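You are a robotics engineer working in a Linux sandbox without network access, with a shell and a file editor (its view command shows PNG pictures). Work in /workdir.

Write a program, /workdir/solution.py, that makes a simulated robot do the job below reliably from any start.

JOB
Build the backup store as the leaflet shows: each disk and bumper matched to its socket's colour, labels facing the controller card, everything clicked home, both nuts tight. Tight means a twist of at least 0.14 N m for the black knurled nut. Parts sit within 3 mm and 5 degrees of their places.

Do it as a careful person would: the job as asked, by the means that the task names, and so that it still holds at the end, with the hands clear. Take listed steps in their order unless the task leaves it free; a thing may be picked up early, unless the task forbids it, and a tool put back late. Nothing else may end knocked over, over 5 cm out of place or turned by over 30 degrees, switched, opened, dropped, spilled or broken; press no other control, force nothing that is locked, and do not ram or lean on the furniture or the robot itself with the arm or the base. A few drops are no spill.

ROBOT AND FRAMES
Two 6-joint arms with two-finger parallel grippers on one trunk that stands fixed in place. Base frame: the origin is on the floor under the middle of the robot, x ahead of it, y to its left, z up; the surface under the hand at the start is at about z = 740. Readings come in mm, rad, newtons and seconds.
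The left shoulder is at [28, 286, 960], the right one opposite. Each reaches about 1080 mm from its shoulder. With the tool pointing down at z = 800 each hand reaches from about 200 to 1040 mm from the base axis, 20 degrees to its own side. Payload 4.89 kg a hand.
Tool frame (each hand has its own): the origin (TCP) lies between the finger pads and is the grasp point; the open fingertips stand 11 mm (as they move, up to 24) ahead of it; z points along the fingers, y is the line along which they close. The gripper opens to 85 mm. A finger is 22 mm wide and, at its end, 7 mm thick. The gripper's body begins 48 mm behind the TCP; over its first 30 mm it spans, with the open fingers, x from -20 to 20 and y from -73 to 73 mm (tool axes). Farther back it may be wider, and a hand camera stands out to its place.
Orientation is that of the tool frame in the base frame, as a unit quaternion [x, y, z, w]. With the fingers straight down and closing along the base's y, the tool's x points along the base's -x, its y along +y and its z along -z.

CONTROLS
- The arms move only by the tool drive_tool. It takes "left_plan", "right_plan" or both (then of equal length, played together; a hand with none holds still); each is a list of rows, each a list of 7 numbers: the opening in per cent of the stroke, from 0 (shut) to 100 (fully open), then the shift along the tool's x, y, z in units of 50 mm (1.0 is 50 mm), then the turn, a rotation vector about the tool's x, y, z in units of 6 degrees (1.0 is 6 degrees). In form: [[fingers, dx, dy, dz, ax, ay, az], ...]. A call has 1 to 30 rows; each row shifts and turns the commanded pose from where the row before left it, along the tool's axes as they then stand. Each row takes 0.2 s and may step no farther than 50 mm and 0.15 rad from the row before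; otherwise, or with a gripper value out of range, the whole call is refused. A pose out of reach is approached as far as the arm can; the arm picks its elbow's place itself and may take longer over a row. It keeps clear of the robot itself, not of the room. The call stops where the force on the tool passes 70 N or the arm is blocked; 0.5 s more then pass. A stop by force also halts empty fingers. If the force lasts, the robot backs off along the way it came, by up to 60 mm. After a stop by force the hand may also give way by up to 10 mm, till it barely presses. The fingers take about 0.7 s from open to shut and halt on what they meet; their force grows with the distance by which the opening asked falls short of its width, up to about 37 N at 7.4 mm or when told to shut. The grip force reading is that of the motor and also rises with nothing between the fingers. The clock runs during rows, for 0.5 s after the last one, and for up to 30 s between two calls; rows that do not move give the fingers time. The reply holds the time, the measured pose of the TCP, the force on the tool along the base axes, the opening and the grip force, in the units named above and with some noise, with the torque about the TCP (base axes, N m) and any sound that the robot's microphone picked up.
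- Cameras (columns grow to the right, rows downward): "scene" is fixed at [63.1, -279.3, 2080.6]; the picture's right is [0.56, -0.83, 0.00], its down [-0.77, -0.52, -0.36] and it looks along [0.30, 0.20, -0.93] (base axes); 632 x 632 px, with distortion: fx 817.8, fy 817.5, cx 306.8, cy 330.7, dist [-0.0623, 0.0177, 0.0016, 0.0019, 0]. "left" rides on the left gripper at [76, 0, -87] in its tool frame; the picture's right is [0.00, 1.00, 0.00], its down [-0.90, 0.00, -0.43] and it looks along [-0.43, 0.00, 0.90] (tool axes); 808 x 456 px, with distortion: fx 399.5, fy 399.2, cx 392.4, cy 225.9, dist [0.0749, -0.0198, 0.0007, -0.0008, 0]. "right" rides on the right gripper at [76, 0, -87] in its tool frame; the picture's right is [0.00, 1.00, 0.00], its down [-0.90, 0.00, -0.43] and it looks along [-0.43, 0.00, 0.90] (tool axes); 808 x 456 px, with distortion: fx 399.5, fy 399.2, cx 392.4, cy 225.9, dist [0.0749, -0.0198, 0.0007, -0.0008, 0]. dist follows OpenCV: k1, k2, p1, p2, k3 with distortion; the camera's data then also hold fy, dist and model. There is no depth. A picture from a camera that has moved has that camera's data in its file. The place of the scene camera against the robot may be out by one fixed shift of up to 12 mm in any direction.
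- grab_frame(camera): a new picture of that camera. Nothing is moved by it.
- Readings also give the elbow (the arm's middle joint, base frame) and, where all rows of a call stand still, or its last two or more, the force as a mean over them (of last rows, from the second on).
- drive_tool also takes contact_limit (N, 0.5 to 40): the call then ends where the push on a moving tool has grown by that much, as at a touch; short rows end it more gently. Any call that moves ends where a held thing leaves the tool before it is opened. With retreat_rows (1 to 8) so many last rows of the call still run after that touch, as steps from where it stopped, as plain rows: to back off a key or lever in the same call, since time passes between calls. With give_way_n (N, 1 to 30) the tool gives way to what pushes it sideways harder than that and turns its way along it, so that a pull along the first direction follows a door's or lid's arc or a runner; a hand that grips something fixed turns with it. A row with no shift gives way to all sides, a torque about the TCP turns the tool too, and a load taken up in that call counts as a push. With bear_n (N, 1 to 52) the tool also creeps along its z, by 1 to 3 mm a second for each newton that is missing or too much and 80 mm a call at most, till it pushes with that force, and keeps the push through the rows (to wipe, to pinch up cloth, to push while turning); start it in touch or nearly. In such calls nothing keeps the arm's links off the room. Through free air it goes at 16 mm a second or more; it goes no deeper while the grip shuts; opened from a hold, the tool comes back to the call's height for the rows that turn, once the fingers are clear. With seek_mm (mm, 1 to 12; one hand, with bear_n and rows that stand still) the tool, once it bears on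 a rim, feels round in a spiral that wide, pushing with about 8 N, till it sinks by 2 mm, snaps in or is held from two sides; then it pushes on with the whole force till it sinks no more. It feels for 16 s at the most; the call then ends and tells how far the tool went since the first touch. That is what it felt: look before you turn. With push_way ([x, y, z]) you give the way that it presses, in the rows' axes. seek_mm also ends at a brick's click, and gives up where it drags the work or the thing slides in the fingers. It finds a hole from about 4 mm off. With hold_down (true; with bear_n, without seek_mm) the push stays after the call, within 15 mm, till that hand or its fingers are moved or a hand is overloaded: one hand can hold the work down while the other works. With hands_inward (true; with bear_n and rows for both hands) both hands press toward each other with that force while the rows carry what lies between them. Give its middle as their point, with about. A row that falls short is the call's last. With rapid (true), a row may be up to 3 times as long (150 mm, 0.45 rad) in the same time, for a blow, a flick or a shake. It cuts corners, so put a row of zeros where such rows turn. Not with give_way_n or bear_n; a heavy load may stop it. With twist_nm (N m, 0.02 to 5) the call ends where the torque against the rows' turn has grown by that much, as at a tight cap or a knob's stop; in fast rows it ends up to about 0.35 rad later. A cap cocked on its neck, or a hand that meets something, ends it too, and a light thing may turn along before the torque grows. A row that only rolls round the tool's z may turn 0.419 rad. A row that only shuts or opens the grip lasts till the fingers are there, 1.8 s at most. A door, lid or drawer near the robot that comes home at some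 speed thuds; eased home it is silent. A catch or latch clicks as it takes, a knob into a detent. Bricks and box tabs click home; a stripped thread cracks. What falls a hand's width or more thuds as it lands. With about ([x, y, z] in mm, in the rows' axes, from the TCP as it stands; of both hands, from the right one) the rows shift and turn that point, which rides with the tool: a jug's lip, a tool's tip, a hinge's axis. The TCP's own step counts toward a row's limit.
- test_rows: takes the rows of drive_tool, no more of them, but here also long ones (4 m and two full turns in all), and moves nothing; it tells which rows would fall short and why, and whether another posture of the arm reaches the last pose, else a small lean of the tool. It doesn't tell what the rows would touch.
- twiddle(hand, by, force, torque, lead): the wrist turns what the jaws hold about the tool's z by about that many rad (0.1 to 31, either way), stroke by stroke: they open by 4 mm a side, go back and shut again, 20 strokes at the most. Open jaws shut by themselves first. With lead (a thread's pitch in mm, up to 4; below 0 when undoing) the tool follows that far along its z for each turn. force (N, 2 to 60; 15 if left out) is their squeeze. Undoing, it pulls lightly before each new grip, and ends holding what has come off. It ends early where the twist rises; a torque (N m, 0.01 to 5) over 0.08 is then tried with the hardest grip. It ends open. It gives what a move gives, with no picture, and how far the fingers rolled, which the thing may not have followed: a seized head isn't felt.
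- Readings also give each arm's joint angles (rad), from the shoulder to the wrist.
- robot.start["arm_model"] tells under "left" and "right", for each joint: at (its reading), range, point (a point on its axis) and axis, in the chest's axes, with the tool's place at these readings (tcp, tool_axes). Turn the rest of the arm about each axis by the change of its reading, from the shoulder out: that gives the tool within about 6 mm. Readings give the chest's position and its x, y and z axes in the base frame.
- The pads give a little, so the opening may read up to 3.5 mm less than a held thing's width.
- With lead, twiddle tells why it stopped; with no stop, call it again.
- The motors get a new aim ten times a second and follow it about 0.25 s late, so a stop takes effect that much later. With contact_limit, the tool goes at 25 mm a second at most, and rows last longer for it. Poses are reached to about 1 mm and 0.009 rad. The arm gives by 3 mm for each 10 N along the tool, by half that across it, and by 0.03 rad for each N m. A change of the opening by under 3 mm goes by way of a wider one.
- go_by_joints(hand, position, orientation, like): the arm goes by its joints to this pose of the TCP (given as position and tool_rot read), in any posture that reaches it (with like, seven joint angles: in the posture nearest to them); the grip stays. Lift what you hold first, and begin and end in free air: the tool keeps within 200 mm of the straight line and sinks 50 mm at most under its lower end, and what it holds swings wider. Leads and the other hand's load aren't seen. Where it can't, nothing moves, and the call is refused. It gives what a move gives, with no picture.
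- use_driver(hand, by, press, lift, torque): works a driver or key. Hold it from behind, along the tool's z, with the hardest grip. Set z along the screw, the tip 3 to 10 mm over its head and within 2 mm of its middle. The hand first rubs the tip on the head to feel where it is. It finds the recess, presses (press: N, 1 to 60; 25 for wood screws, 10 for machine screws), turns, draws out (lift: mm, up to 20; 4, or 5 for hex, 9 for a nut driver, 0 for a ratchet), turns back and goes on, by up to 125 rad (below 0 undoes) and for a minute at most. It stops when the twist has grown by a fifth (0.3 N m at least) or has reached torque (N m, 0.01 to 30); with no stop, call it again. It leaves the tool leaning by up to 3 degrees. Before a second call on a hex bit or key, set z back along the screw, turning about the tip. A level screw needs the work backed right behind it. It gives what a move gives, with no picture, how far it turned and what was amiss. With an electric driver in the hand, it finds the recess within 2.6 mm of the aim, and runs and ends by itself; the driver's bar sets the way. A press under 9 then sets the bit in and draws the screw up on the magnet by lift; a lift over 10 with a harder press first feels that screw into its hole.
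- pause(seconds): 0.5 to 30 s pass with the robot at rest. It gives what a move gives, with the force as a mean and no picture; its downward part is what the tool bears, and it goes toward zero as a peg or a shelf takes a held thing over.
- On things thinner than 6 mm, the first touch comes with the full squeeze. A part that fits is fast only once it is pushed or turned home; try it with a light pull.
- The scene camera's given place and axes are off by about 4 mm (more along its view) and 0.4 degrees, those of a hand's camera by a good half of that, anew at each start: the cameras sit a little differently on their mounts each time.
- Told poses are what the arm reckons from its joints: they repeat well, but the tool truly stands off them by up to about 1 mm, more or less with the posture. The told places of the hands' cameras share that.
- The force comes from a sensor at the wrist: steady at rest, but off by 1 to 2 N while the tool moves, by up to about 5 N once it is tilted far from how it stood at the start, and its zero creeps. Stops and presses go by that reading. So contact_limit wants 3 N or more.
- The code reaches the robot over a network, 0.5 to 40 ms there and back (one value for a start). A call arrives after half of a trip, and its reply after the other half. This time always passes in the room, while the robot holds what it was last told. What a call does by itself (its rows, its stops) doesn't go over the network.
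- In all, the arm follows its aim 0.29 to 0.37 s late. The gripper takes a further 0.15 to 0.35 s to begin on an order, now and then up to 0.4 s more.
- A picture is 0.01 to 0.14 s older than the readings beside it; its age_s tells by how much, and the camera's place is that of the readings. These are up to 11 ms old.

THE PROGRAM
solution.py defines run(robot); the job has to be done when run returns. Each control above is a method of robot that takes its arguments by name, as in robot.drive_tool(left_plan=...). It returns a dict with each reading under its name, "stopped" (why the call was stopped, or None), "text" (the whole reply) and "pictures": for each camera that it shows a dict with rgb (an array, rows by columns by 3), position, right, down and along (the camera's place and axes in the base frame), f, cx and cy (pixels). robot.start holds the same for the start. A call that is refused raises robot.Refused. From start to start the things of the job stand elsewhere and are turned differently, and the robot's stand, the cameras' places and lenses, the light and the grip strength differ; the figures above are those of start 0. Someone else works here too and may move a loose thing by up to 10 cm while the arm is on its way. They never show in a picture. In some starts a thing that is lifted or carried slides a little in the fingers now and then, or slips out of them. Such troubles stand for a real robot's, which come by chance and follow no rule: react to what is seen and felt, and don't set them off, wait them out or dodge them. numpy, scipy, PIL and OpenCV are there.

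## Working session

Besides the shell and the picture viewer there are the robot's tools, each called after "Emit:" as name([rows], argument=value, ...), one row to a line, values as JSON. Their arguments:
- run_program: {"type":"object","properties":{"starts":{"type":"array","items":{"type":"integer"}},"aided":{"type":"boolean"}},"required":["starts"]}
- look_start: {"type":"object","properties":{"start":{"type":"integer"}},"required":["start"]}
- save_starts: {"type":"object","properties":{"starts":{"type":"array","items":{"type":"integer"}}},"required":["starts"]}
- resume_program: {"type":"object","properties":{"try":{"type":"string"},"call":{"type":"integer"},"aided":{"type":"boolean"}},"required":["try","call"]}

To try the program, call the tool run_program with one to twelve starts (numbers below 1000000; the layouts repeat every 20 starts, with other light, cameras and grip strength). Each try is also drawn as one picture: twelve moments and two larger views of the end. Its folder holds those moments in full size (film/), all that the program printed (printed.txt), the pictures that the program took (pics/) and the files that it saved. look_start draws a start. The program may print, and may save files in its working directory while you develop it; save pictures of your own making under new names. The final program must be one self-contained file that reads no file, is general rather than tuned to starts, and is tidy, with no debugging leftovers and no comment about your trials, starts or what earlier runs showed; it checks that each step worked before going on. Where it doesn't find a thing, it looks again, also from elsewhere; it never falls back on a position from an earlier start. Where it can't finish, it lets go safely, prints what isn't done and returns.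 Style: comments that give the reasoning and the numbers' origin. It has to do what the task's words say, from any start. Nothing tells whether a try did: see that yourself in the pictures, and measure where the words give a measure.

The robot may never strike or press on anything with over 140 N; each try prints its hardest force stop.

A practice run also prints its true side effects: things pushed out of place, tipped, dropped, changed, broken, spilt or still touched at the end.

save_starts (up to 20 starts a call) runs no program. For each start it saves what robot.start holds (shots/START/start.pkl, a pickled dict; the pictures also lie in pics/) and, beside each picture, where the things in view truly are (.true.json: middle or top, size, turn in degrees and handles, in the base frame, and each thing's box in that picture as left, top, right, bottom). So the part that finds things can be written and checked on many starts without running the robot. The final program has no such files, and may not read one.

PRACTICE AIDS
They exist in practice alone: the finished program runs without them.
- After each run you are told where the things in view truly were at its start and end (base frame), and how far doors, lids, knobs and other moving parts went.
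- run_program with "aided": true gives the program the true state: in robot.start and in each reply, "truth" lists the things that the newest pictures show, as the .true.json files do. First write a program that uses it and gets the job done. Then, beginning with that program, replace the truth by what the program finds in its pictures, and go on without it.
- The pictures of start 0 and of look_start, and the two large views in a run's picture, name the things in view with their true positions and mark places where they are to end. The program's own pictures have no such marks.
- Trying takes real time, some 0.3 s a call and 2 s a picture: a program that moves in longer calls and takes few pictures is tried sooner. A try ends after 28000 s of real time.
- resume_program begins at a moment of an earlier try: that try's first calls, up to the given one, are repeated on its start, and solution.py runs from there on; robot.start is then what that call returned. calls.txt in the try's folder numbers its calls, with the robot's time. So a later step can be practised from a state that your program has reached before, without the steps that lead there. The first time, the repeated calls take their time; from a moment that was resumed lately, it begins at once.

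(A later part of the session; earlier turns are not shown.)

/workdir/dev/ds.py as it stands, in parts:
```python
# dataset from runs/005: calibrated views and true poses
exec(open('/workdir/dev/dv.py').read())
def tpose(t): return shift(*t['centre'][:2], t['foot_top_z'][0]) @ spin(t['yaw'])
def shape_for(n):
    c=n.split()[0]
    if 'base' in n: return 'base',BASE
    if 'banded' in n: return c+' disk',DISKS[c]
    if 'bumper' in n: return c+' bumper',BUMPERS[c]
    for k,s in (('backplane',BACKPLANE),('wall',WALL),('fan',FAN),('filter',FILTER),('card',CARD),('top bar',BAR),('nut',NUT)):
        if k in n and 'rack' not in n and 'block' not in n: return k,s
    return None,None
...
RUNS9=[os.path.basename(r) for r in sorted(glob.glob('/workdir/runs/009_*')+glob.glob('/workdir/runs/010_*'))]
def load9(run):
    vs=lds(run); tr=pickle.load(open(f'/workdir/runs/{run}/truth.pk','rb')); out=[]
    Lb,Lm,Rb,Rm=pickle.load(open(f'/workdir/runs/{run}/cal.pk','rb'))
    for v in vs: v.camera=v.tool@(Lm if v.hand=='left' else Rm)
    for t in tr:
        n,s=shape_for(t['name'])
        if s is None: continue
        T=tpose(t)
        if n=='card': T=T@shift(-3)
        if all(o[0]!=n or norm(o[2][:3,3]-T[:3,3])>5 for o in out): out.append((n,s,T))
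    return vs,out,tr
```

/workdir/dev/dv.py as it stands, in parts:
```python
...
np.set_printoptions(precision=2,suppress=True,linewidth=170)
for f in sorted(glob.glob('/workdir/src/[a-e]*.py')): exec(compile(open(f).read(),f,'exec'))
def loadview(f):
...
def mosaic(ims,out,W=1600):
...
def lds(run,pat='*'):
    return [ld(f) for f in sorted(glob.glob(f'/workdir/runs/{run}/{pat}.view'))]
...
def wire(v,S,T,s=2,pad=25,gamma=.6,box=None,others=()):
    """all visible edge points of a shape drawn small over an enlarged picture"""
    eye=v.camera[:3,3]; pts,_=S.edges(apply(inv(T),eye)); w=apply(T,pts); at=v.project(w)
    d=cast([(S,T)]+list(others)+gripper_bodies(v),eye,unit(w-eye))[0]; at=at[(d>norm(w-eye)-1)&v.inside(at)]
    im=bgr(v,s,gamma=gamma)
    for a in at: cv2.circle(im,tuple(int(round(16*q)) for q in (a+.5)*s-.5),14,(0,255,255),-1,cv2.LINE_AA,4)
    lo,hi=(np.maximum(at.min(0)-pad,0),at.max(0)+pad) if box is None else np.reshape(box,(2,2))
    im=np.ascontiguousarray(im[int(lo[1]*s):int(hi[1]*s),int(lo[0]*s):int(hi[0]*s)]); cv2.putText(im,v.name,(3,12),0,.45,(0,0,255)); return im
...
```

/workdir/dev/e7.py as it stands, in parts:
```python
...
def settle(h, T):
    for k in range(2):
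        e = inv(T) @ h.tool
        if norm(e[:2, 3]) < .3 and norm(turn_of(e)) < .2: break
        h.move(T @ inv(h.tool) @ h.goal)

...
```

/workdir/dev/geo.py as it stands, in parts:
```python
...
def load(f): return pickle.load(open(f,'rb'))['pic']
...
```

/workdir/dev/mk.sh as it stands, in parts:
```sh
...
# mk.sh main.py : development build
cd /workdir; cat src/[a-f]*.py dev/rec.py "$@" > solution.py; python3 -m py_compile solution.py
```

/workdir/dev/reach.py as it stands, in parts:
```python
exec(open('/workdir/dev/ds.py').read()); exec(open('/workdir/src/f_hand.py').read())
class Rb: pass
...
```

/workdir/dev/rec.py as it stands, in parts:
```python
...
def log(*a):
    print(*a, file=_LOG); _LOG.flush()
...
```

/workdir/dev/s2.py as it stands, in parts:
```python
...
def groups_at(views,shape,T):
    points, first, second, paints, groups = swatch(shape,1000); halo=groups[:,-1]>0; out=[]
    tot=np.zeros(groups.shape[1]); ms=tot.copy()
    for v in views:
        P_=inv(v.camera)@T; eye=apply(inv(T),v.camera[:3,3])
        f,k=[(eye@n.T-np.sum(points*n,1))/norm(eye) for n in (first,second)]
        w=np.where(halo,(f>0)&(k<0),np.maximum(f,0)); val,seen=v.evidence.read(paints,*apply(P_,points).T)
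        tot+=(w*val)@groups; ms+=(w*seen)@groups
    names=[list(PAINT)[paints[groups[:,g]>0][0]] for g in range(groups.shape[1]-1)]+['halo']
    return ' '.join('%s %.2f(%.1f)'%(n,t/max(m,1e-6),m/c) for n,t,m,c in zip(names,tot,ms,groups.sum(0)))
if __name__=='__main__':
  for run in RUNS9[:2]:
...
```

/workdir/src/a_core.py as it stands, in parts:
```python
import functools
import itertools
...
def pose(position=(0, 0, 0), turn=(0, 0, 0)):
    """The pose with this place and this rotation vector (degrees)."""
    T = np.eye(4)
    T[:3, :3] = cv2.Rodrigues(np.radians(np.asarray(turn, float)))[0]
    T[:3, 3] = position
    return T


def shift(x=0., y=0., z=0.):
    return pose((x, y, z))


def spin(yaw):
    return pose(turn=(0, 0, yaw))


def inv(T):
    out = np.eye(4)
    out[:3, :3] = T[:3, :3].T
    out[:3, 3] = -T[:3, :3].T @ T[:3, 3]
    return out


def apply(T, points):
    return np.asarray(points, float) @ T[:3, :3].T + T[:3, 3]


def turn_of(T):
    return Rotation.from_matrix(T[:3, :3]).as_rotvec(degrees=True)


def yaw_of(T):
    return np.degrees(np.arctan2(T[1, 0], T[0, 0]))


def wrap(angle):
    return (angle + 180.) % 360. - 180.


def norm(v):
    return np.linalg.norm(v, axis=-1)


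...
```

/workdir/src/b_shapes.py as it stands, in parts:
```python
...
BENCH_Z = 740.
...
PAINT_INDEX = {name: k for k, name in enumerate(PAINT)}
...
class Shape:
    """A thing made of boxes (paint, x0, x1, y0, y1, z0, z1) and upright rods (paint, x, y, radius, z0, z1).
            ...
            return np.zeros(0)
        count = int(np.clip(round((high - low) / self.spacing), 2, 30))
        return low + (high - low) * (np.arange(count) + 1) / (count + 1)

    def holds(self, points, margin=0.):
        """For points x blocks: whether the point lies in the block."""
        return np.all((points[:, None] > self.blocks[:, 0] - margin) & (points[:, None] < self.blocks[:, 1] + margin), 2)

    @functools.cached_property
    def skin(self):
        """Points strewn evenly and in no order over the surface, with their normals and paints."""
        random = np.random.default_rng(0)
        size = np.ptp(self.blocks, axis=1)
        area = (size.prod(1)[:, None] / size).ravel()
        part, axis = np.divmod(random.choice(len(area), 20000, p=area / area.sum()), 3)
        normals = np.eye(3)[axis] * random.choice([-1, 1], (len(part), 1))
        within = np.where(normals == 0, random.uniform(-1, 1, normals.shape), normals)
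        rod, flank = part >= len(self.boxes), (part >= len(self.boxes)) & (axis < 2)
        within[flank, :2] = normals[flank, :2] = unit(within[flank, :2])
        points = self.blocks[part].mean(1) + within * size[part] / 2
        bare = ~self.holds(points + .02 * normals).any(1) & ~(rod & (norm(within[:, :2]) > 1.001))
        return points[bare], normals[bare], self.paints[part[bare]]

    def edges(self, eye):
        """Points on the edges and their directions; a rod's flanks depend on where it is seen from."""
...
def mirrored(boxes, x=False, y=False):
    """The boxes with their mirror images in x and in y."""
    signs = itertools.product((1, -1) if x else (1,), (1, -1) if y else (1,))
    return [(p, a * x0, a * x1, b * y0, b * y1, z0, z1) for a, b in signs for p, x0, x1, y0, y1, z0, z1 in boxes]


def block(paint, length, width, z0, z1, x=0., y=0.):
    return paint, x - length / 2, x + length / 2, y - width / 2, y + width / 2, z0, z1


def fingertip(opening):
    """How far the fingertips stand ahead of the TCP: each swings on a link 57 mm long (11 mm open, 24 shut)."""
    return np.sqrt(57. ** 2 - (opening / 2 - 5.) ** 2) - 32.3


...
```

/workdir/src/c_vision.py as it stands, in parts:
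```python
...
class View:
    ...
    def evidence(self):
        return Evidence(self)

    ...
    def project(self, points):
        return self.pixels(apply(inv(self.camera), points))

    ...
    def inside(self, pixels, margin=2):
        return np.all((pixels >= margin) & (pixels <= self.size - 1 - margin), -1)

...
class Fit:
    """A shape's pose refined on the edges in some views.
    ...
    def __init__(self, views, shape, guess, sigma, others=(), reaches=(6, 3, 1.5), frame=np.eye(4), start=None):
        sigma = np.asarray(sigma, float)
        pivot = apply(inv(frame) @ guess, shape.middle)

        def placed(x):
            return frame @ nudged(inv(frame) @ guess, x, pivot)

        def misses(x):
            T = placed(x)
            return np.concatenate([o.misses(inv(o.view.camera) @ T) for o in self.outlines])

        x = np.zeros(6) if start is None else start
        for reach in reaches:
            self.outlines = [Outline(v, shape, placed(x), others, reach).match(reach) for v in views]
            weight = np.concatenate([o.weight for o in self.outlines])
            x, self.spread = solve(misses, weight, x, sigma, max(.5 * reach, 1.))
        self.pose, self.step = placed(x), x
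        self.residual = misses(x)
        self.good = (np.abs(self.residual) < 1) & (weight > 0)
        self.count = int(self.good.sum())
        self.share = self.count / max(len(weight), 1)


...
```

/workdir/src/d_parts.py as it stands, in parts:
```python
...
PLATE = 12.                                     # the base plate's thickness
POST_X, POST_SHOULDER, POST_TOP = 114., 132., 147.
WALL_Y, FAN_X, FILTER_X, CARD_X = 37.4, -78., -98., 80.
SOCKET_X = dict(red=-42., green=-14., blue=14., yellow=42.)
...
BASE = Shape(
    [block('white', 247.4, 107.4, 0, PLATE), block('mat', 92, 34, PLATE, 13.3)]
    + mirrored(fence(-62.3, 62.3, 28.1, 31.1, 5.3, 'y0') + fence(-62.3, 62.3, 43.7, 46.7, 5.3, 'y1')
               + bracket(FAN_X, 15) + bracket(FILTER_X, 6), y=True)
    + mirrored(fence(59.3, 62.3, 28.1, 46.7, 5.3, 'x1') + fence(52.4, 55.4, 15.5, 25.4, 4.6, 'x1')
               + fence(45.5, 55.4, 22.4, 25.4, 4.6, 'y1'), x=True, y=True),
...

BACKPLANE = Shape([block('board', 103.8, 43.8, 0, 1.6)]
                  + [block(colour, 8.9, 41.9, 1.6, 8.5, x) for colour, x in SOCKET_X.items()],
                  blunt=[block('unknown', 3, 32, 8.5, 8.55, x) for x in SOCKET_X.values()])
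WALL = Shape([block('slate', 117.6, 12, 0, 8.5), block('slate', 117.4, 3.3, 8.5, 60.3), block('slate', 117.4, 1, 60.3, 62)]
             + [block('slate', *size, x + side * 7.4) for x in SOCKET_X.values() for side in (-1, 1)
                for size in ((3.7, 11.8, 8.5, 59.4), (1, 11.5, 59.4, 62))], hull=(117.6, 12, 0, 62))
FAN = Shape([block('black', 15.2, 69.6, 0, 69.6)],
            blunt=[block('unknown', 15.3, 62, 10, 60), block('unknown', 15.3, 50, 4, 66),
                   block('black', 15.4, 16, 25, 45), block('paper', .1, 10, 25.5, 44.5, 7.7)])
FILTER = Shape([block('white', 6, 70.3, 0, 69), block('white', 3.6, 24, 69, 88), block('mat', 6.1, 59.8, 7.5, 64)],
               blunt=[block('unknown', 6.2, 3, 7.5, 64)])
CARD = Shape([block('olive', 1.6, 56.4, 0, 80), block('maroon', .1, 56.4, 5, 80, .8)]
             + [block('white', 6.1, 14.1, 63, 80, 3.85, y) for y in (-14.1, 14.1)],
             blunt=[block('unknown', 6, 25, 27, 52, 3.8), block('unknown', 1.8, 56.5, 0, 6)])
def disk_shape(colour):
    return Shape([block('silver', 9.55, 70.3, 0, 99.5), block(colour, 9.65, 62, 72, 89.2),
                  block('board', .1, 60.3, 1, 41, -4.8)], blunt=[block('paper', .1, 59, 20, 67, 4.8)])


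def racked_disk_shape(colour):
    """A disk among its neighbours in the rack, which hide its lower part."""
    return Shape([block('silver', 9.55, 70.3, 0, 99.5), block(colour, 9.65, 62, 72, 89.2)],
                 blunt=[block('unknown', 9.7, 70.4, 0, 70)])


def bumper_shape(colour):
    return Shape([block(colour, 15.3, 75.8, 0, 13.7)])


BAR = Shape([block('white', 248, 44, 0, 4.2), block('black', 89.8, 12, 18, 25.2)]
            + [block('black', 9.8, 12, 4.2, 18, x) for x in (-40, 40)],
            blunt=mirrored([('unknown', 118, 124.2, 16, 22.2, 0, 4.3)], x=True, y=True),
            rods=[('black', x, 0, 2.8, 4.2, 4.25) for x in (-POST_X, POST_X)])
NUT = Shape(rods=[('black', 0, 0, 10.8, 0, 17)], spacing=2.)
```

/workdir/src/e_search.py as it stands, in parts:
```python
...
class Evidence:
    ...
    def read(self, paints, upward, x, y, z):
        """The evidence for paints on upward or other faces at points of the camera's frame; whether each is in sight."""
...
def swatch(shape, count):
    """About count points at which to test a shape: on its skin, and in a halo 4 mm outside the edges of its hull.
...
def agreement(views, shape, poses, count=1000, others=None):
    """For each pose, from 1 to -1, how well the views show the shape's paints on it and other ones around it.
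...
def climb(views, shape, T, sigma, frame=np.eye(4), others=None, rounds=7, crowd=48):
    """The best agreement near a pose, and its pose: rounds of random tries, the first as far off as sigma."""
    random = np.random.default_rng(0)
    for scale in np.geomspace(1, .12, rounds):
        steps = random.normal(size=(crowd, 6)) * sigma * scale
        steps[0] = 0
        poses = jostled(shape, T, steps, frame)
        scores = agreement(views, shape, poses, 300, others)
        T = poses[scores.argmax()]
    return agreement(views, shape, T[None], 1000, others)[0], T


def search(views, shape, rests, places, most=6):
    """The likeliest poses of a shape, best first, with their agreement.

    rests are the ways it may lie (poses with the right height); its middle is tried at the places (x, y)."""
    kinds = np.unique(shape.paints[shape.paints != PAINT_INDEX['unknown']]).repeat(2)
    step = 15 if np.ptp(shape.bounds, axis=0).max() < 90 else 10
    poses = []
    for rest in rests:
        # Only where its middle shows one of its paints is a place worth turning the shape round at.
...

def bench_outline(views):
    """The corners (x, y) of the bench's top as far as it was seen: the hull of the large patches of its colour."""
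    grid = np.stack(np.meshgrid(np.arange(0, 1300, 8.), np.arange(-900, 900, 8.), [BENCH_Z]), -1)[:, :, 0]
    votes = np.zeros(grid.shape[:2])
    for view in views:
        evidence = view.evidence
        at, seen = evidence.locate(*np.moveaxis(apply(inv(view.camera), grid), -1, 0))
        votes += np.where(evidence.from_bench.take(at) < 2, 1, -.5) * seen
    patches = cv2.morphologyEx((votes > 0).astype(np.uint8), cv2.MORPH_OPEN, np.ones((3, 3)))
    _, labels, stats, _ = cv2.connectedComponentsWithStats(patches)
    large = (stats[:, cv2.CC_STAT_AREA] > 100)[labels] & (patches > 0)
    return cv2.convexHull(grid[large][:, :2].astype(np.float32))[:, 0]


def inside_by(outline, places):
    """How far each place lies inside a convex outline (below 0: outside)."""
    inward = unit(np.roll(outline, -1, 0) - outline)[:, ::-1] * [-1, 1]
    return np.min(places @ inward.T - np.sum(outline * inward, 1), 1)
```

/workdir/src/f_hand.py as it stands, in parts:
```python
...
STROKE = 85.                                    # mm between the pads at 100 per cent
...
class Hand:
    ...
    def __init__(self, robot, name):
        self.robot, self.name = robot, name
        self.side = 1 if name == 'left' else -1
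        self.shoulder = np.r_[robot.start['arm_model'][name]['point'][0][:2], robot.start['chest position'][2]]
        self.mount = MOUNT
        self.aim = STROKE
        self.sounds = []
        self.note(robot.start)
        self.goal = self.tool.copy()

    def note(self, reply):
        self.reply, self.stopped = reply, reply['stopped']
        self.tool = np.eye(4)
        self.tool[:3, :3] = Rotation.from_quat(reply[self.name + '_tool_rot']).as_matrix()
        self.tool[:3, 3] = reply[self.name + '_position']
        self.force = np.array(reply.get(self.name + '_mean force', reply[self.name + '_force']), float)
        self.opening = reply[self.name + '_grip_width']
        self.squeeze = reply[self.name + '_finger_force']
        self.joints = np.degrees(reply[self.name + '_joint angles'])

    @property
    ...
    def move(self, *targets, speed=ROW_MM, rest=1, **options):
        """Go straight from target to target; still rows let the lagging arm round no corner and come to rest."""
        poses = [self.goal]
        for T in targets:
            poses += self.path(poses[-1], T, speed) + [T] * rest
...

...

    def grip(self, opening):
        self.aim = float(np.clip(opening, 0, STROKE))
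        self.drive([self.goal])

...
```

```bash
cd /workdir; python3 - <<'E'
s=open('src/e_search.py').read()
a=s.index("def search("); b=s.index("def bench_outline")
s=s[:a]+'''def likeliest(views, shape, middles, most):
    """Of these places for a shape's middle, those where the views best agree on one of its paints."""
    kinds = np.unique(shape.paints[shape.paints != PAINT_INDEX['unknown']]).repeat(2)
    total, mass = np.zeros(len(middles)), np.full(len(middles), .5)
    for view in views:
        value, seen = view.evidence.read(kinds, np.arange(len(kinds)) % 2,
                                         *apply(inv(view.camera), middles).T[:, :, None])
        total, mass = total + value.max(1), mass + seen[:, 0]
    best = np.argsort(-total / mass)[:most]
    return middles[best[total[best] > 0]]


def search(views, shape, tries, sigma, most):
    """The likeliest poses of a shape with their agreement, best first.

    tries lists pairs of rotations and places for the middle of its hull; each is tried with each."""
    poses = []
    for turns, middles in tries:
        some = np.tile(np.eye(4), (len(middles), len(turns), 1, 1))
        some[..., :3, :3] = turns
        some[..., :3, 3] = middles[:, None] - turns @ shape.hull.mean(0)
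        poses.append(some.reshape(-1, 4, 4))
    poses = np.concatenate(poses)
    for count, kept in ((40, 6000), (150, 2000)):
        poses = poses[np.argsort(-agreement(views, shape, poses, count))[:kept]]
    found = []
    while len(poses) and len(found) < most:
        found.append(climb(views, shape, poses[0], sigma))
        # Poses within 18 mm and 30 degrees lead to the same top; so do all at its place if it is round.
        apart = norm(poses[:, :3] @ np.r_[shape.middle, 1] - apply(poses[0], shape.middle))
        alike = np.einsum('nij,ij->n', poses[:, :3, :3], poses[0, :3, :3]) > 2.73
        if not len(shape.boxes):
            alike = np.abs(poses[:, :3, 2] @ poses[0, :3, 2]) > .87
        poses = poses[(apart > 18) | ~alike]
    return sorted(found, key=lambda f: -f[0])


'''+s[b:]
s=s.replace("steps = random.normal(size=(crowd, 6)) * sigma * scale","steps = random.normal(size=(crowd, 6)) * np.asarray(sigma) * scale")
open('src/e_search.py','w').write(s)

s=open('src/b_shapes.py').read()
a=s.index("    def holds(self"); b=s.index("    @functools.cached_property\n    def skin")
s=s[:a]+'''    def distance(self, points):
        """How far points of the shape's frame lie outside it (below 0: inside); rods count as their boxes."""
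        beyond = np.abs(points[:, None] - self.blocks.mean(1)) - np.ptp(self.blocks, axis=1) / 2
        return np.min(norm(np.maximum(beyond, 0)) + np.minimum(beyond.max(2), 0), 1)

'''+s[b:]
s=s.replace("bare = ~self.holds(points + .02 * normals).any(1) & ~(rod & (norm(within[:, :2]) > 1.001))",
"bare = np.where(rod, norm(within[:, :2]) < 1.001, self.distance(points + .02 * normals) > 0)")
s=s.replace("20000","8000")
open('src/b_shapes.py','w').write(s)

s=open('src/d_parts.py').read()
s+='''
# The wooden stands on which parts wait; they matter only as things to keep clear of.
DISK_RACK = Shape(blunt=[block('wood', 168, 90, 0, 6)]
                  + mirrored([block('wood', 16, 10, 6, 20, x, 34) for x in (21, 63)], x=True, y=True))
FAN_RACK = Shape(blunt=[block('wood', 160, 90, 0, 6), block('wood', 8, 63, 6, 16, 54)]
                 + mirrored([block('wood', 22, 10, 6, 20, -54, 34), block('wood', 13, 10, 6, 20, 0, 34)], y=True))
BLOCK = Shape(blunt=[block('wood', 80, 30, 0, 10)])
'''
open('src/d_parts.py','w').write(s)

s=open('src/f_hand.py').read()
s=s.replace("        self.sounds = []\n","        self.clicked = False\n")
s=s.replace("        self.joints = np.degrees(reply[self.name + '_joint angles'])\n","        self.clicked |= 'snap' in reply['text']\n")
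s=s.replace("        self.squeeze = reply[self.name + '_finger_force']\n","")
s=s.replace('''    def grip(self, opening):''','''    def settle(self, target, **options):
        """Bring the measured pose, not just the commanded one, to a target close by."""
        for _ in range(3):
            error = inv(target) @ self.tool
            if norm(error[:3, 3]) < .3 and norm(turn_of(error)) < .25:
                break
            if not self.move(target @ inv(self.tool) @ self.goal, **options):
                return False
        return True

    def grip(self, opening):''')
open('src/f_hand.py','w').write(s)
s=open('dev/rec.py').read().replace("self.squeeze","reply[self.name + '_finger_force']")
open('dev/rec.py','w').write(s)
E
cat > src/g_holds.py <<'E'


# ------------------------------------------------------------------ holds

def surface(boxes, spacing):
    """Points on the faces of boxes (x0, x1, y0, y1, z0, z1)."""
    points = []
    for box in np.reshape(boxes, (-1, 3, 2)):
        grid = np.array(list(itertools.product(*[np.linspace(a, b, int(np.ceil(abs(b - a) / spacing)) + 1)
                                                 for a, b in box])))
        points.append(grid[np.isclose(grid[:, :, None], box).any((1, 2))])
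    return np.concatenate(points)


@functools.cache
def gripper_points(width, opening):
    """Points on the room that the gripper takes between these two openings, in the tool's frame.

    All but the pads is drawn 3 mm larger than it is, and the pads end 1.5 mm short of what they hold."""
    inner, outer, tip = width / 2 + 1.5, opening / 2, fingertip(width)
    wide = max(outer + 33, 64)
    side = np.r_[surface([-11, 11, inner, outer + 7, tip - 34, tip], 5.5),
                 surface([-11, 11, outer + 7, outer + 16, tip - 34, fingertip(opening) - 10], 7),
                 surface([-22, 22, inner, outer + 30, -45, tip - 34], 8)]
    behind = np.r_[surface([-23, 23, -wide, wide, -78, -45], 9), surface([-42, 42, -45, 45, -170, -78], 15),
                   surface([55, 100, -28, 28, -115, -70], 12)]          # the body, the wrist and the camera
    return np.r_[side, side * [1, -1, 1], behind]


def clearance(points, bodies, enough=15.):
    """The least distance from points to the bench and to bodies, as far as it is under enough."""
    least = min(enough, points[:, 2].min() - BENCH_Z)
    for shape, T in bodies:
        own = apply(inv(T), points)
        own = own[np.all((own > shape.bounds[0] - enough) & (own < shape.bounds[1] + enough), 1)]
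        if len(own):
            least = min(least, shape.distance(own).min())
    return least


def overlap(shape, T, bodies):
    """The share of a shape's skin that would lie well inside other bodies."""
    points = apply(T, shape.skin[0][:200])
    return np.mean(np.any([other.distance(apply(inv(S), points)) < -.7 for other, S in bodies]
                          + [points[:, 2] < BENCH_Z - 2], 0))


@dataclasses.dataclass
class Hold:
    """A way to hold a part: the tool's pose in the part's frame, the width held, and how poor a hold it is."""
    tool: np.ndarray
    width: float
    cost: float

    def opening(self, margin):
        return min(self.width + 2 * margin, STROKE)

    def points(self, margin):
        return gripper_points(self.width, self.opening(margin))


def holds_across(axis, box, cost=0., deepest=28.):
    """Holds on a box (x0, x1, y0, y1, z0, z1) of a part, closing along one axis, from all round and at several depths."""
    box = np.reshape(box, (3, 2)).astype(float)
    closing, first = np.eye(3)[axis], np.eye(3)[1 if axis == 2 else 2]
    face = np.array(list(itertools.product(*[[box[k].mean()] if k == axis else np.linspace(*box[k], 25)
                                             for k in range(3)])))
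    holds = []
    for angle, depth, sign in itertools.product(range(0, 360, 15), (28, 22, 17, 14, 11.5, 9, 6, 4), (1, -1)):
        along = -pose(turn=angle * closing)[:3, :3] @ first
        tool = np.eye(4)
        tool[:3, :3] = np.array([np.cross(sign * closing, along), sign * closing, along]).T
        flat = face @ tool[:3, :3]
        tips = flat[:, 2].min() + depth
        if depth > deepest or tips > flat[:, 2].max() + 11:
            continue
        between = flat[flat[:, 2] <= tips]
        across, width = between[:, 0].mean(), np.ptp(box[axis])
        tool[:3, 3] = tool[:3, :3] @ (across, flat[0, 1], tips - fingertip(width))
        # The longer the stretch that the pads cover, the farther the part may slide before it is lost.
        covered = tips - between[np.abs(between[:, 0] - across) <= 11, 2].min()
        holds.append(Hold(tool, width, cost + np.log(28 / max(covered, 1.))))
    return holds


class Part:
    """A piece of the store: how it looks, how it may be held, where it belongs and where it is.

    seat is its foot's place on the base; its guides begin rim above that; at first it waits at the height stand.
    turns are those about its z that leave it the same."""

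    def __init__(self, name, shape, seat, rim, holds, stand=0., turns=(0, 180), clicks=True, waiting=None):
        self.name, self.shape, self.seat, self.rim, self.holds = name, shape, shift(*seat), rim, holds
        self.stand, self.turns, self.clicks, self.waiting = stand, turns, clicks, waiting or shape
        self.pose, self.seated = None, False

    @property
    def middle(self):
        return apply(self.pose, self.shape.middle)


def parts_in_order():
    """The parts in the order of the leaflet's steps."""
    colours = ('yellow', 'blue', 'green', 'red')
    wall = holds_across(1, (-9, 9, -5.9, 5.9, 8.5, 62)) + holds_across(2, (-58, 58, -2, 2, 0, 62), 1)
    disk = holds_across(1, (-4.8, 4.8, -35.15, 35.15, 0, 99.5)) + holds_across(0, (-4.8, 4.8, -35, 35, 0, 99.5), 1)
    bumper = holds_across(1, (-7.6, 7.6, -37.9, 37.9, 0, 13.7))
    nut = holds_across(1, (-3, 3, -10.8, 10.8, 0, 17))
    return [
        # The backplane's two middle sockets are held: beside the board there is no room between the guides.
        Part('backplane', BACKPLANE, (0, 0, 13.6), 3, holds_across(0, (-18.5, 18.5, -21, 21, 1.6, 8.5))
             + holds_across(1, (-52, 52, -21.9, 21.9, 0, 8.5), 2), stand=10, turns=(0,)),
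        *[Part('wall', WALL, (0, y, PLATE), 5.3, wall) for y in (WALL_Y, -WALL_Y)],
        Part('fan', FAN, (FAN_X, 0, PLATE), 12.6, holds_across(1, (-7.6, 7.6, -34.8, 34.8, 0, 69.6))
             + holds_across(2, (-7.6, 7.6, -34.8, 34.8, 0, 69.6), 1), stand=6, turns=(0,), clicks=False),
        Part('filter', FILTER, (FILTER_X, 0, PLATE), 12.6, holds_across(1, (-1.8, 1.8, -12, 12, 69, 88))
             + holds_across(1, (-3, 3, -35.15, 35.15, 0, 69), 1), stand=6, clicks=False),
        Part('card', CARD, (CARD_X, 0, PLATE), 9, holds_across(1, (-.8, .8, -28.2, 28.2, 6, 80))
             + holds_across(1, (.8, 6.9, -21.15, 21.15, 63, 80), 1), stand=6, turns=(0,), clicks=False),
        *[Part(colour + ' disk', disk_shape(colour), (SOCKET_X[colour], 0, 23), 51, disk, stand=6, turns=(0,),
               waiting=racked_disk_shape(colour)) for colour in colours],
        *[Part(colour + ' bumper', bumper_shape(colour), (SOCKET_X[colour], 0, 117), 6, bumper) for colour in colours],
        Part('bar', BAR, (0, 0, 131.5), POST_TOP - 131.5, holds_across(1, (-30, 30, -6, 6, 18, 25.2))
             + holds_across(1, (-30, 30, -22, 22, 0, 4.2), 1), clicks=False),
        *[Part('nut', NUT, (x, 0, 135.5), POST_TOP - 135.5, nut, turns=range(0, 360, 45), clicks=False)
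          for x in (-POST_X, POST_X)]]
E
sed -i 's/^import functools$/import dataclasses\nimport functools/' src/a_core.py
cat > src/h_scene.py <<'E'


# ------------------------------------------------------------------ what is where

UPRIGHT, TUMBLED = (2.5, 2.5, 0, 0, 0, 4), (3, 3, 3, 8, 8, 8)       # how far the tries of a search lie apart
STANCES = [pose(turn=turn) for turn in ((0, 0, 0), (0, 90, 0), (0, -90, 0), (90, 0, 0), (-90, 0, 0), (180, 0, 0))]


def grid_around(centre, radius, step):
    places = np.stack(np.meshgrid(*[np.arange(-radius, radius + 1, step)] * 2), -1).reshape(-1, 2)
    return places[norm(places) <= radius] + centre[:2]


def standing(shape, stance, height=0.):
    """The pose in which a shape, turned so, rests at this height with the middle of its hull over the origin."""
    return shift(*-apply(stance, shape.hull.mean(0))[:2],
                 BENCH_Z + height - apply(stance, shape.corners)[:, 2].min()) @ stance


def lying_tries(views, shape, rest, places):
    """What search has to try for a shape that rests in this way at one of the places."""
    step = 15 if np.ptp(shape.bounds, axis=0).max() < 90 else 10
    middles = np.c_[places, np.full(len(places), apply(rest, shape.hull.mean(0))[2])]
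    return (np.array([(spin(yaw) @ rest)[:3, :3] for yaw in range(0, 360, step)]),
            likeliest(views, shape, middles, 2500))


class Scene:
    """What is known of the bench: its outline, the base, the stands and the parts."""

    def __init__(self):
        self.parts = parts_in_order()
        self.outline, self.base, self.stands = None, None, []

    def place(self, part):
        return self.base @ part.seat if part.seated else part.pose

    def bodies(self, without=None):
        return [(BASE, self.base)] + self.stands + [(part.shape, self.place(part)) for part in self.parts
                                                    if part is not without and self.place(part) is not None]

    def find_base(self, views):
        places = grid_around(np.array([600., 0.]), 450, 6.)
        found = search(views, BASE, [lying_tries(views, BASE, shift(z=BENCH_Z), places)], UPRIGHT, 3)
        if found and found[0][0] > .45:
            self.base = self.either_way(views, BASE, found[0][1], [])
        return self.base is not None

    def either_way(self, views, shape, T, others, lead=0.):
        """T, or T turned end for end if the views favour that by more than lead."""
        both = [T, T @ spin(180)]
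        scores = [agreement(views, shape, S[None], 2000, others)[0] for S in both]
        return both[int(scores[1] > scores[0] + lead)]

    def measure(self, views, part, T, sigma):
        """Refine a part's pose by its colours, then by its edges. Returns how well it shows (to about 1.8) and the pose."""
        others = self.bodies(part)
        T = climb(views, part.shape, T, sigma, others=others)[1]
        fit = Fit(views, part.shape, T, np.maximum(sigma, .3), others, (4, 2, 1.5))
        shows = agreement(views, part.shape, fit.pose[None], 1000, others)[0] + fit.count / (fit.expected + 10)
        return shows, fit.pose

    def find(self, part, views, centre, radius, fallen=False):
        """Search the views for a part within radius of the centre. True if it was found."""
        part.pose, others = None, self.bodies(part)
        places = grid_around(centre, radius, 4.)
        places = places[inside_by(self.outline, places) > -25]
        shape = part.shape if fallen else part.waiting
        tries = []
        for stance, height in [(STANCES[0], part.stand)] + [(stance, 0.) for stance in STANCES] * fallen:
            rest = standing(shape, stance, height)
            low = np.c_[places, np.full(len(places), BENCH_Z + height + 3)]
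            free = np.all([other.distance(apply(inv(S), low)) > 0 for other, S in others[:1]], 0)
            tries.append(lying_tries(views, shape, rest, places[free]))
        found = [f for f in search(views, shape, tries, UPRIGHT, 10) if overlap(shape, f[1], others) < .08]
        sigma = (1.5, 1.5, 1.5, 3, 3, 2) if fallen else (1, 1, .3, 1, 1, 1)
        shown = [self.measure(views, part, T, sigma) for score, T in found[:5] if score > found[0][0] - .25]
        if not shown:
            return False
        shows, T = max(shown, key=lambda s: s[0])
        part.shown = shown
        if shows > .7:
            part.pose = self.either_way(views, part.shape, T, others) if len(part.turns) == 1 else T
        return part.pose is not None

    def find_all(self, views):
        """Search for every part that is not known yet; the large ones first, which rule out places for the small."""
        for kind in ('disk', 'filter', 'fan', 'card', 'backplane', 'bar', 'wall', 'bumper', 'nut'):
            some = [part for part in self.parts if part.name.endswith(kind)]
            for part in some:
                if self.place(part) is None:
                    self.find(part, views, self.base[:3, 3], 620)
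            stand = dict(disk=DISK_RACK, filter=FAN_RACK, backplane=BLOCK).get(kind)
            if stand and all(part.pose is not None for part in some) and stand not in dict(self.stands):
                middle = np.mean([part.pose[:2, 3] for part in some], 0)
                self.stands.append((stand, shift(*middle, BENCH_Z) @ spin(yaw_of(some[0].pose))))
E
python3 - <<'E'
s=open('/workdir/src/c_vision.py').read()
s=s.replace("        self.share = self.count / max(len(weight), 1)","        self.expected = len(weight)\n        self.share = self.count / max(self.expected, 1)")
open('/workdir/src/c_vision.py','w').write(s)
s=open('/workdir/dev/dv.py').read().replace("src/[a-e]*.py","src/[a-h]*.py")
open('/workdir/dev/dv.py','w').write(s)
E
cat > dev/s3.py <<'E'
exec(open('/workdir/dev/ds.py').read())
import time
for run in RUNS9[int(sys.argv[1])::2]:
    vs,things,tr=load9(run); t0=time.time(); sc=Scene()
    ov=[v for v in lds(run,'*over*')]; sc.find_base(ov); Bt=[t[2] for t in things if t[0]=='base'][0]; e=inv(Bt)@sc.base
    vs=[v for v in vs if 'card' not in v.name and 'over' not in v.name]
    sc.base=pickle.load(open(f'runs/{run}/cal.pk','rb'))[0]; sc.outline=bench_outline(vs); sc.find_all(vs); out=[]
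    for p in sc.parts:
        if p.pose is None: out.append(p.name+' NONE'); continue
        Ts=[t[2] for t in things if t[0]==p.name.replace('bar','top bar')]
        sh=sorted(p.shown,key=lambda s:-s[0]); far=[s[0] for s in sh if norm(s[1][:2,3]-p.pose[:2,3])>25]
        r='%s %.2f'%(p.name[:2]+p.name[-1],sh[0][0])+('/%.2f'%far[0] if far else '')
        if Ts:
            d,a=min((norm(T[:2,3]-p.pose[:2,3]),min(abs(wrap(yaw_of(T)+t-yaw_of(p.pose))) for t in p.turns)) for T in Ts)
            if d>2 or a>3: r+=' ERR(%.0f,%.0f)'%(d,a)
        out.append(r)
    print(run[9:],'%.0fs base %.0f'%(time.time()-t0,yaw_of(e)),' '.join(out))
    pickle.dump((sc.base,sc.outline,[(p.name,p.pose) for p in sc.parts]),open(f'runs/{run}/scene.pk','wb'))
E
export OMP_NUM_THREADS=1; (python3 dev/s3.py 0 > o0 & python3 dev/s3.py 1 > o1; wait); cat o0 o1
```

```text
Traceback (most recent call last):
  File "/workdir/dev/s3.py", line 5, in <module>
    ov=[v for v in lds(run,'*over*')]; sc.find_base(ov); Bt=[t[2] for t in things if t[0]=='base'][0]; e=inv(Bt)@sc.base
                                                                                                         ~~~~~~~^~~~~~~~
ValueError: matmul: Input operand 1 does not have enough dimensions (has 0, gufunc core with signature (n?,k),(k,m?)->(n?,m?) requires 1)
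Traceback (most recent call last):
  File "/workdir/dev/s3.py", line 5, in <module>
    ov=[v for v in lds(run,'*over*')]; sc.find_base(ov); Bt=[t[2] for t in things if t[0]=='base'][0]; e=inv(Bt)@sc.base
                                                                                                         ~~~~~~~^~~~~~~~
ValueError: matmul: Input operand 1 does not have enough dimensions (has 0, gufunc core with signature (n?,k),(k,m?)->(n?,m?) requires 1)
```

```bash
cd /workdir; python3 - <<'E'
s=open('src/h_scene.py').read()
s=s.replace("likeliest(views, shape, middles, 2500))","likeliest(views, shape, middles, 15000))")
s=s.replace("450, 6.)","450, 8.)")
s=s.replace("places = grid_around(centre, radius, 4.)","places = grid_around(centre, radius, 8. if part.shape is BAR else 4.)")
open('src/h_scene.py','w').write(s)
E
export OMP_NUM_THREADS=1; (python3 dev/s3.py 0 > o0 & python3 dev/s3.py 1 > o1; wait); cat o0 o1
```

```text
Traceback (most recent call last):
  File "/workdir/dev/s3.py", line 5, in <module>
    ov=[v for v in lds(run,'*over*')]; sc.find_base(ov); Bt=[t[2] for t in things if t[0]=='base'][0]; e=inv(Bt)@sc.base
                                                                                                         ~~~~~~~^~~~~~~~
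ValueError: matmul: Input operand 1 does not have enough dimensions (has 0, gufunc core with signature (n?,k),(k,m?)->(n?,m?) requires 1)
Traceback (most recent call last):
  File "/workdir/dev/s3.py", line 5, in <module>
    ov=[v for v in lds(run,'*over*')]; sc.find_base(ov); Bt=[t[2] for t in things if t[0]=='base'][0]; e=inv(Bt)@sc.base
                                                                                                         ~~~~~~~^~~~~~~~
ValueError: matmul: Input operand 1 does not have enough dimensions (has 0, gufunc core with signature (n?,k),(k,m?)->(n?,m?) requires 1)
```

```bash
cd /workdir; cat > dev/s4.py <<'E'
exec(open('/workdir/dev/ds.py').read())
for run in RUNS9[:4]:
    vs,things,tr=load9(run); ov=lds(run,'*over*'); Bt=[t[2] for t in things if t[0]=='base'][0]
    places = grid_around(np.array([600., 0.]), 450, 8.)
    t=lying_tries(ov, BASE, shift(z=BENCH_Z), places); f=search(ov,BASE,[t],UPRIGHT,3)
    print(len(t[1]),[('%.2f'%s,(inv(Bt)@T)[:2,3].round()) for s,T in f],agreement(ov,BASE,Bt[None]),swatch(BASE,1000)[4].sum(0), np.unique(swatch(BASE,1000)[3]))
E
python3 dev/s4.py
```

```text
2418 [('0.02', array([-2., 11.])), ('-0.05', array([  2., -16.])), ('-0.12', array([-44.,  11.]))] [0.34] [223. 145.  99. 134. 248.] [1 2 3 6]
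1967 [('-0.01', array([-23.,  -5.])), ('-0.04', array([-3., 18.])), ('-0.08', array([16., -0.]))] [0.38] [223. 145.  99. 134. 248.] [1 2 3 6]
2753 [('0.53', array([-0., -2.])), ('0.39', array([ 1., -2.])), ('-0.02', array([ 199., -445.]))] [0.42] [223. 145.  99. 134. 248.] [1 2 3 6]
2204 [('0.22', array([ 8., -3.])), ('0.12', array([-6., -4.])), ('0.05', array([ 5., 10.]))] [0.16] [223. 145.  99. 134. 248.] [1 2 3 6]
```

```bash
cd /workdir; python3 - <<'E'
s=open('src/d_parts.py').read()
s=s.replace("BACKPLANE = Shape","""# The base as it shows from afar, where its thin guides and posts are no help.
FAR_BASE = Shape([block('white', 247.4, 107.4, 0, PLATE), block('mat', 92, 34, PLATE, 13.3)],
                 blunt=mirrored([('unknown', -106, 106, 22, 48, PLATE, 13)], y=True))

BACKPLANE = Shape""",1)
open('src/d_parts.py','w').write(s)
s=open('src/h_scene.py').read()
s=s.replace("""        found = search(views, BASE, [lying_tries(views, BASE, shift(z=BENCH_Z), places)], UPRIGHT, 3)
        if found and found[0][0] > .45:
            self.base = self.either_way(views, BASE, found[0][1], [])
""","""        found = search(views, FAR_BASE, [lying_tries(views, FAR_BASE, shift(z=BENCH_Z), places)], UPRIGHT, 4)
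        self.base_found = found
        if found and found[0][0] > .5:
            self.base = found[0][1]
""")
open('src/h_scene.py','w').write(s)
s=open('dev/s3.py').read()
s=s.replace("'%.0fs base %.0f'%(time.time()-t0,yaw_of(e))","'%.0fs base %s %.0f'%(time.time()-t0,['%.2f'%f[0] for f in sc.base_found],norm(e[:2,3]))")
open('dev/s3.py','w').write(s)
E
export OMP_NUM_THREADS=1; (python3 dev/s3.py 0 > o0 & python3 dev/s3.py 1 > o1; wait); cat o0 o1
```

```text
0 83s base ['0.84', '0.84', '0.53', '0.49'] 3 bae 1.60 wal 1.51/1.44 wal 1.44 fan 1.48 fir 1.45 cad 1.50/0.69 yek 0.80 blk 1.09 grk 1.40 rek 1.21 yer 1.87 blr 1.81 grr 1.84 rer 1.78 bar 1.68 nut 1.38/1.33 nut 1.33/0.74
13 86s base ['0.84', '0.83', '0.51', '0.39'] 5 bae 1.47 wal 1.50/1.41 wal 1.41/1.07 fan 1.55 fir 1.47 cad 0.84/0.65 ERR(303,24) yek 0.82 blk 1.26 grk 1.25 rek 1.18 yer 1.73 blr 1.71 grr 1.86 rer 1.87 bar 1.76 nut 1.53/1.27 nut 1.27
16 88s base ['0.84', '0.83', '0.66', '0.47'] 5 bae 1.54 wal 1.48/1.42 wal 1.48/1.42 fan 1.69 fir 1.56 cad 0.95/0.67 ERR(330,89) yellow disk NONE blk 1.08 grk 0.83 rek 1.07 yer 1.76 blr 1.73 grr 1.78 rer 1.77 bar 1.70 nut 1.45/1.43 nut 1.43/1.08
19 72s base ['0.81', '0.81', '0.21', '0.17'] 6 bae 1.64 wal 1.51/1.51 wal 1.51/1.15 fan 1.50 fir 1.54 cad 1.48/0.73 ERR(2,0) yek 0.77 ERR(0,180) blk 1.18 grk 1.20 rek 1.11 yer 1.75 blr 1.83 grr 1.83 rer 1.87 bar 1.77 nut 1.51/1.40 nut 1.40 ERR(1,8)
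12 88s base ['0.85', '0.84', '0.58', '0.22'] 3 bae 1.53 wal 1.57/1.50 wal 1.50 fan 1.63 fir 1.48 cad 1.39/0.76 yek 0.80 blk 1.22 grk 1.20 rek 1.05 yer 1.78 blr 1.86 grr 1.85 rer 1.75 bar 1.78 nut 1.53/1.44 nut 1.44/0.99
15 78s base ['0.84', '0.83', '0.52', '0.22'] 3 bae 1.52 wal 1.54/1.37 wal 1.49/1.37 fan 1.47/0.51 fir 1.54/0.50 cad 1.51/0.77 yek 0.97 blk 1.16 grk 1.26 rek 1.09 yer 1.61 blr 1.65 grr 1.75 rer 1.80 bar 1.76 nut 1.41/1.35 nut 1.35/0.93
17 82s base ['0.86', '0.85', '0.52', '0.46'] 4 bae 1.48 wal 1.54/1.51 wal 1.51/1.49 fan 1.46 fir 1.53 cad 1.42/0.61 ERR(2,1) yek 0.79 blk 1.15 grk 1.22 rek 1.05 yer 1.79 blr 1.77 grr 1.85 rer 1.71 bar 1.65 nut 1.34/1.02 nut 1.02/0.71
5 72s base ['0.76', '0.70', '0.44', '0.25'] 5 bae 1.57 wal 1.41/1.39 wal 1.39/0.65 fan 1.54/0.62 fir 1.56 card NONE yek 0.90 blk 1.03 grk 1.44 rek 1.17 yer 1.67 blr 1.69 grr 1.86 rer 1.79 bar 1.73 nut 1.40/1.23 nut 1.23/0.76
```

```bash
cd /workdir; cat > dev/s4.py <<'E'
exec(open('/workdir/dev/ds.py').read())
exec(open('/workdir/dev/s2.py').read().split("if __name__")[0].replace("view.evidence","v.evidence").replace("v.evidence.read(paints,","v.evidence.read(paints,T[2,:3]@first.T>.6,"))
ims=[]
for run in ('010_start13','010_start16','010_start5','010_start17'):
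    vs,things,tr=load9(run); vs=[v for v in vs if 'card' not in v.name and 'over' not in v.name]
    T=[t[2] for t in things if t[0]=='card'][0]
    s,T2=climb(vs,CARD,T,(1,1,.3,1,2,1))
    t=lying_tries(vs,CARD,standing(CARD,STANCES[0],6),grid_around(T[:2,3],20,4.))
    print(run,'%.2f %.2f'%(agreement(vs,CARD,T[None])[0],s),(inv(T)@T2)[:3,3],turn_of(inv(T)@T2),groups_at(vs,CARD,T2),len(t[1]),norm(t[1][:,:2]-T[:2,3]).min(initial=99))
    sc=pickle.load(open(f'runs/{run}/scene.pk','rb'))
    for n,N in sc[2][-2:]:
        v=min([v for v in vs if v.inside(v.project(N[:3,3]),30) and v.project(N[:3,3])[1]<280],key=lambda v:norm(v.camera[:3,3]-N[:3,3]))
        ims.append(wire(v,NUT,N,2,35))
mosaic(ims,'v/a.png',1616)
E
python3 dev/s4.py
```

```text
010_start13 0.42 0.49 [-1.3   0.04  0.67] [-1.12  2.07  1.38] white 0.51(0.4) olive 0.74(0.7) maroon 0.20(0.4) halo -0.93(0.7) 70 0.0
010_start16 0.40 0.47 [-0.61 -1.57  0.04] [-2.05  1.6  -1.03] white 0.52(0.5) olive 0.68(0.7) maroon 0.15(0.4) halo -0.92(0.8) 81 0.0
010_start5 0.31 0.36 [-0.63 -0.48 -0.25] [-0.96  1.66 -1.  ] white 0.26(0.5) olive 0.43(0.5) maroon 0.19(0.3) halo -0.88(0.7) 78 0.0
010_start17 0.41 0.44 [-0.56 -0.54  0.85] [-1.09  1.18  0.86] white 0.49(0.5) olive 0.70(0.6) maroon 0.09(0.4) halo -0.95(0.7) 78 0.0
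```

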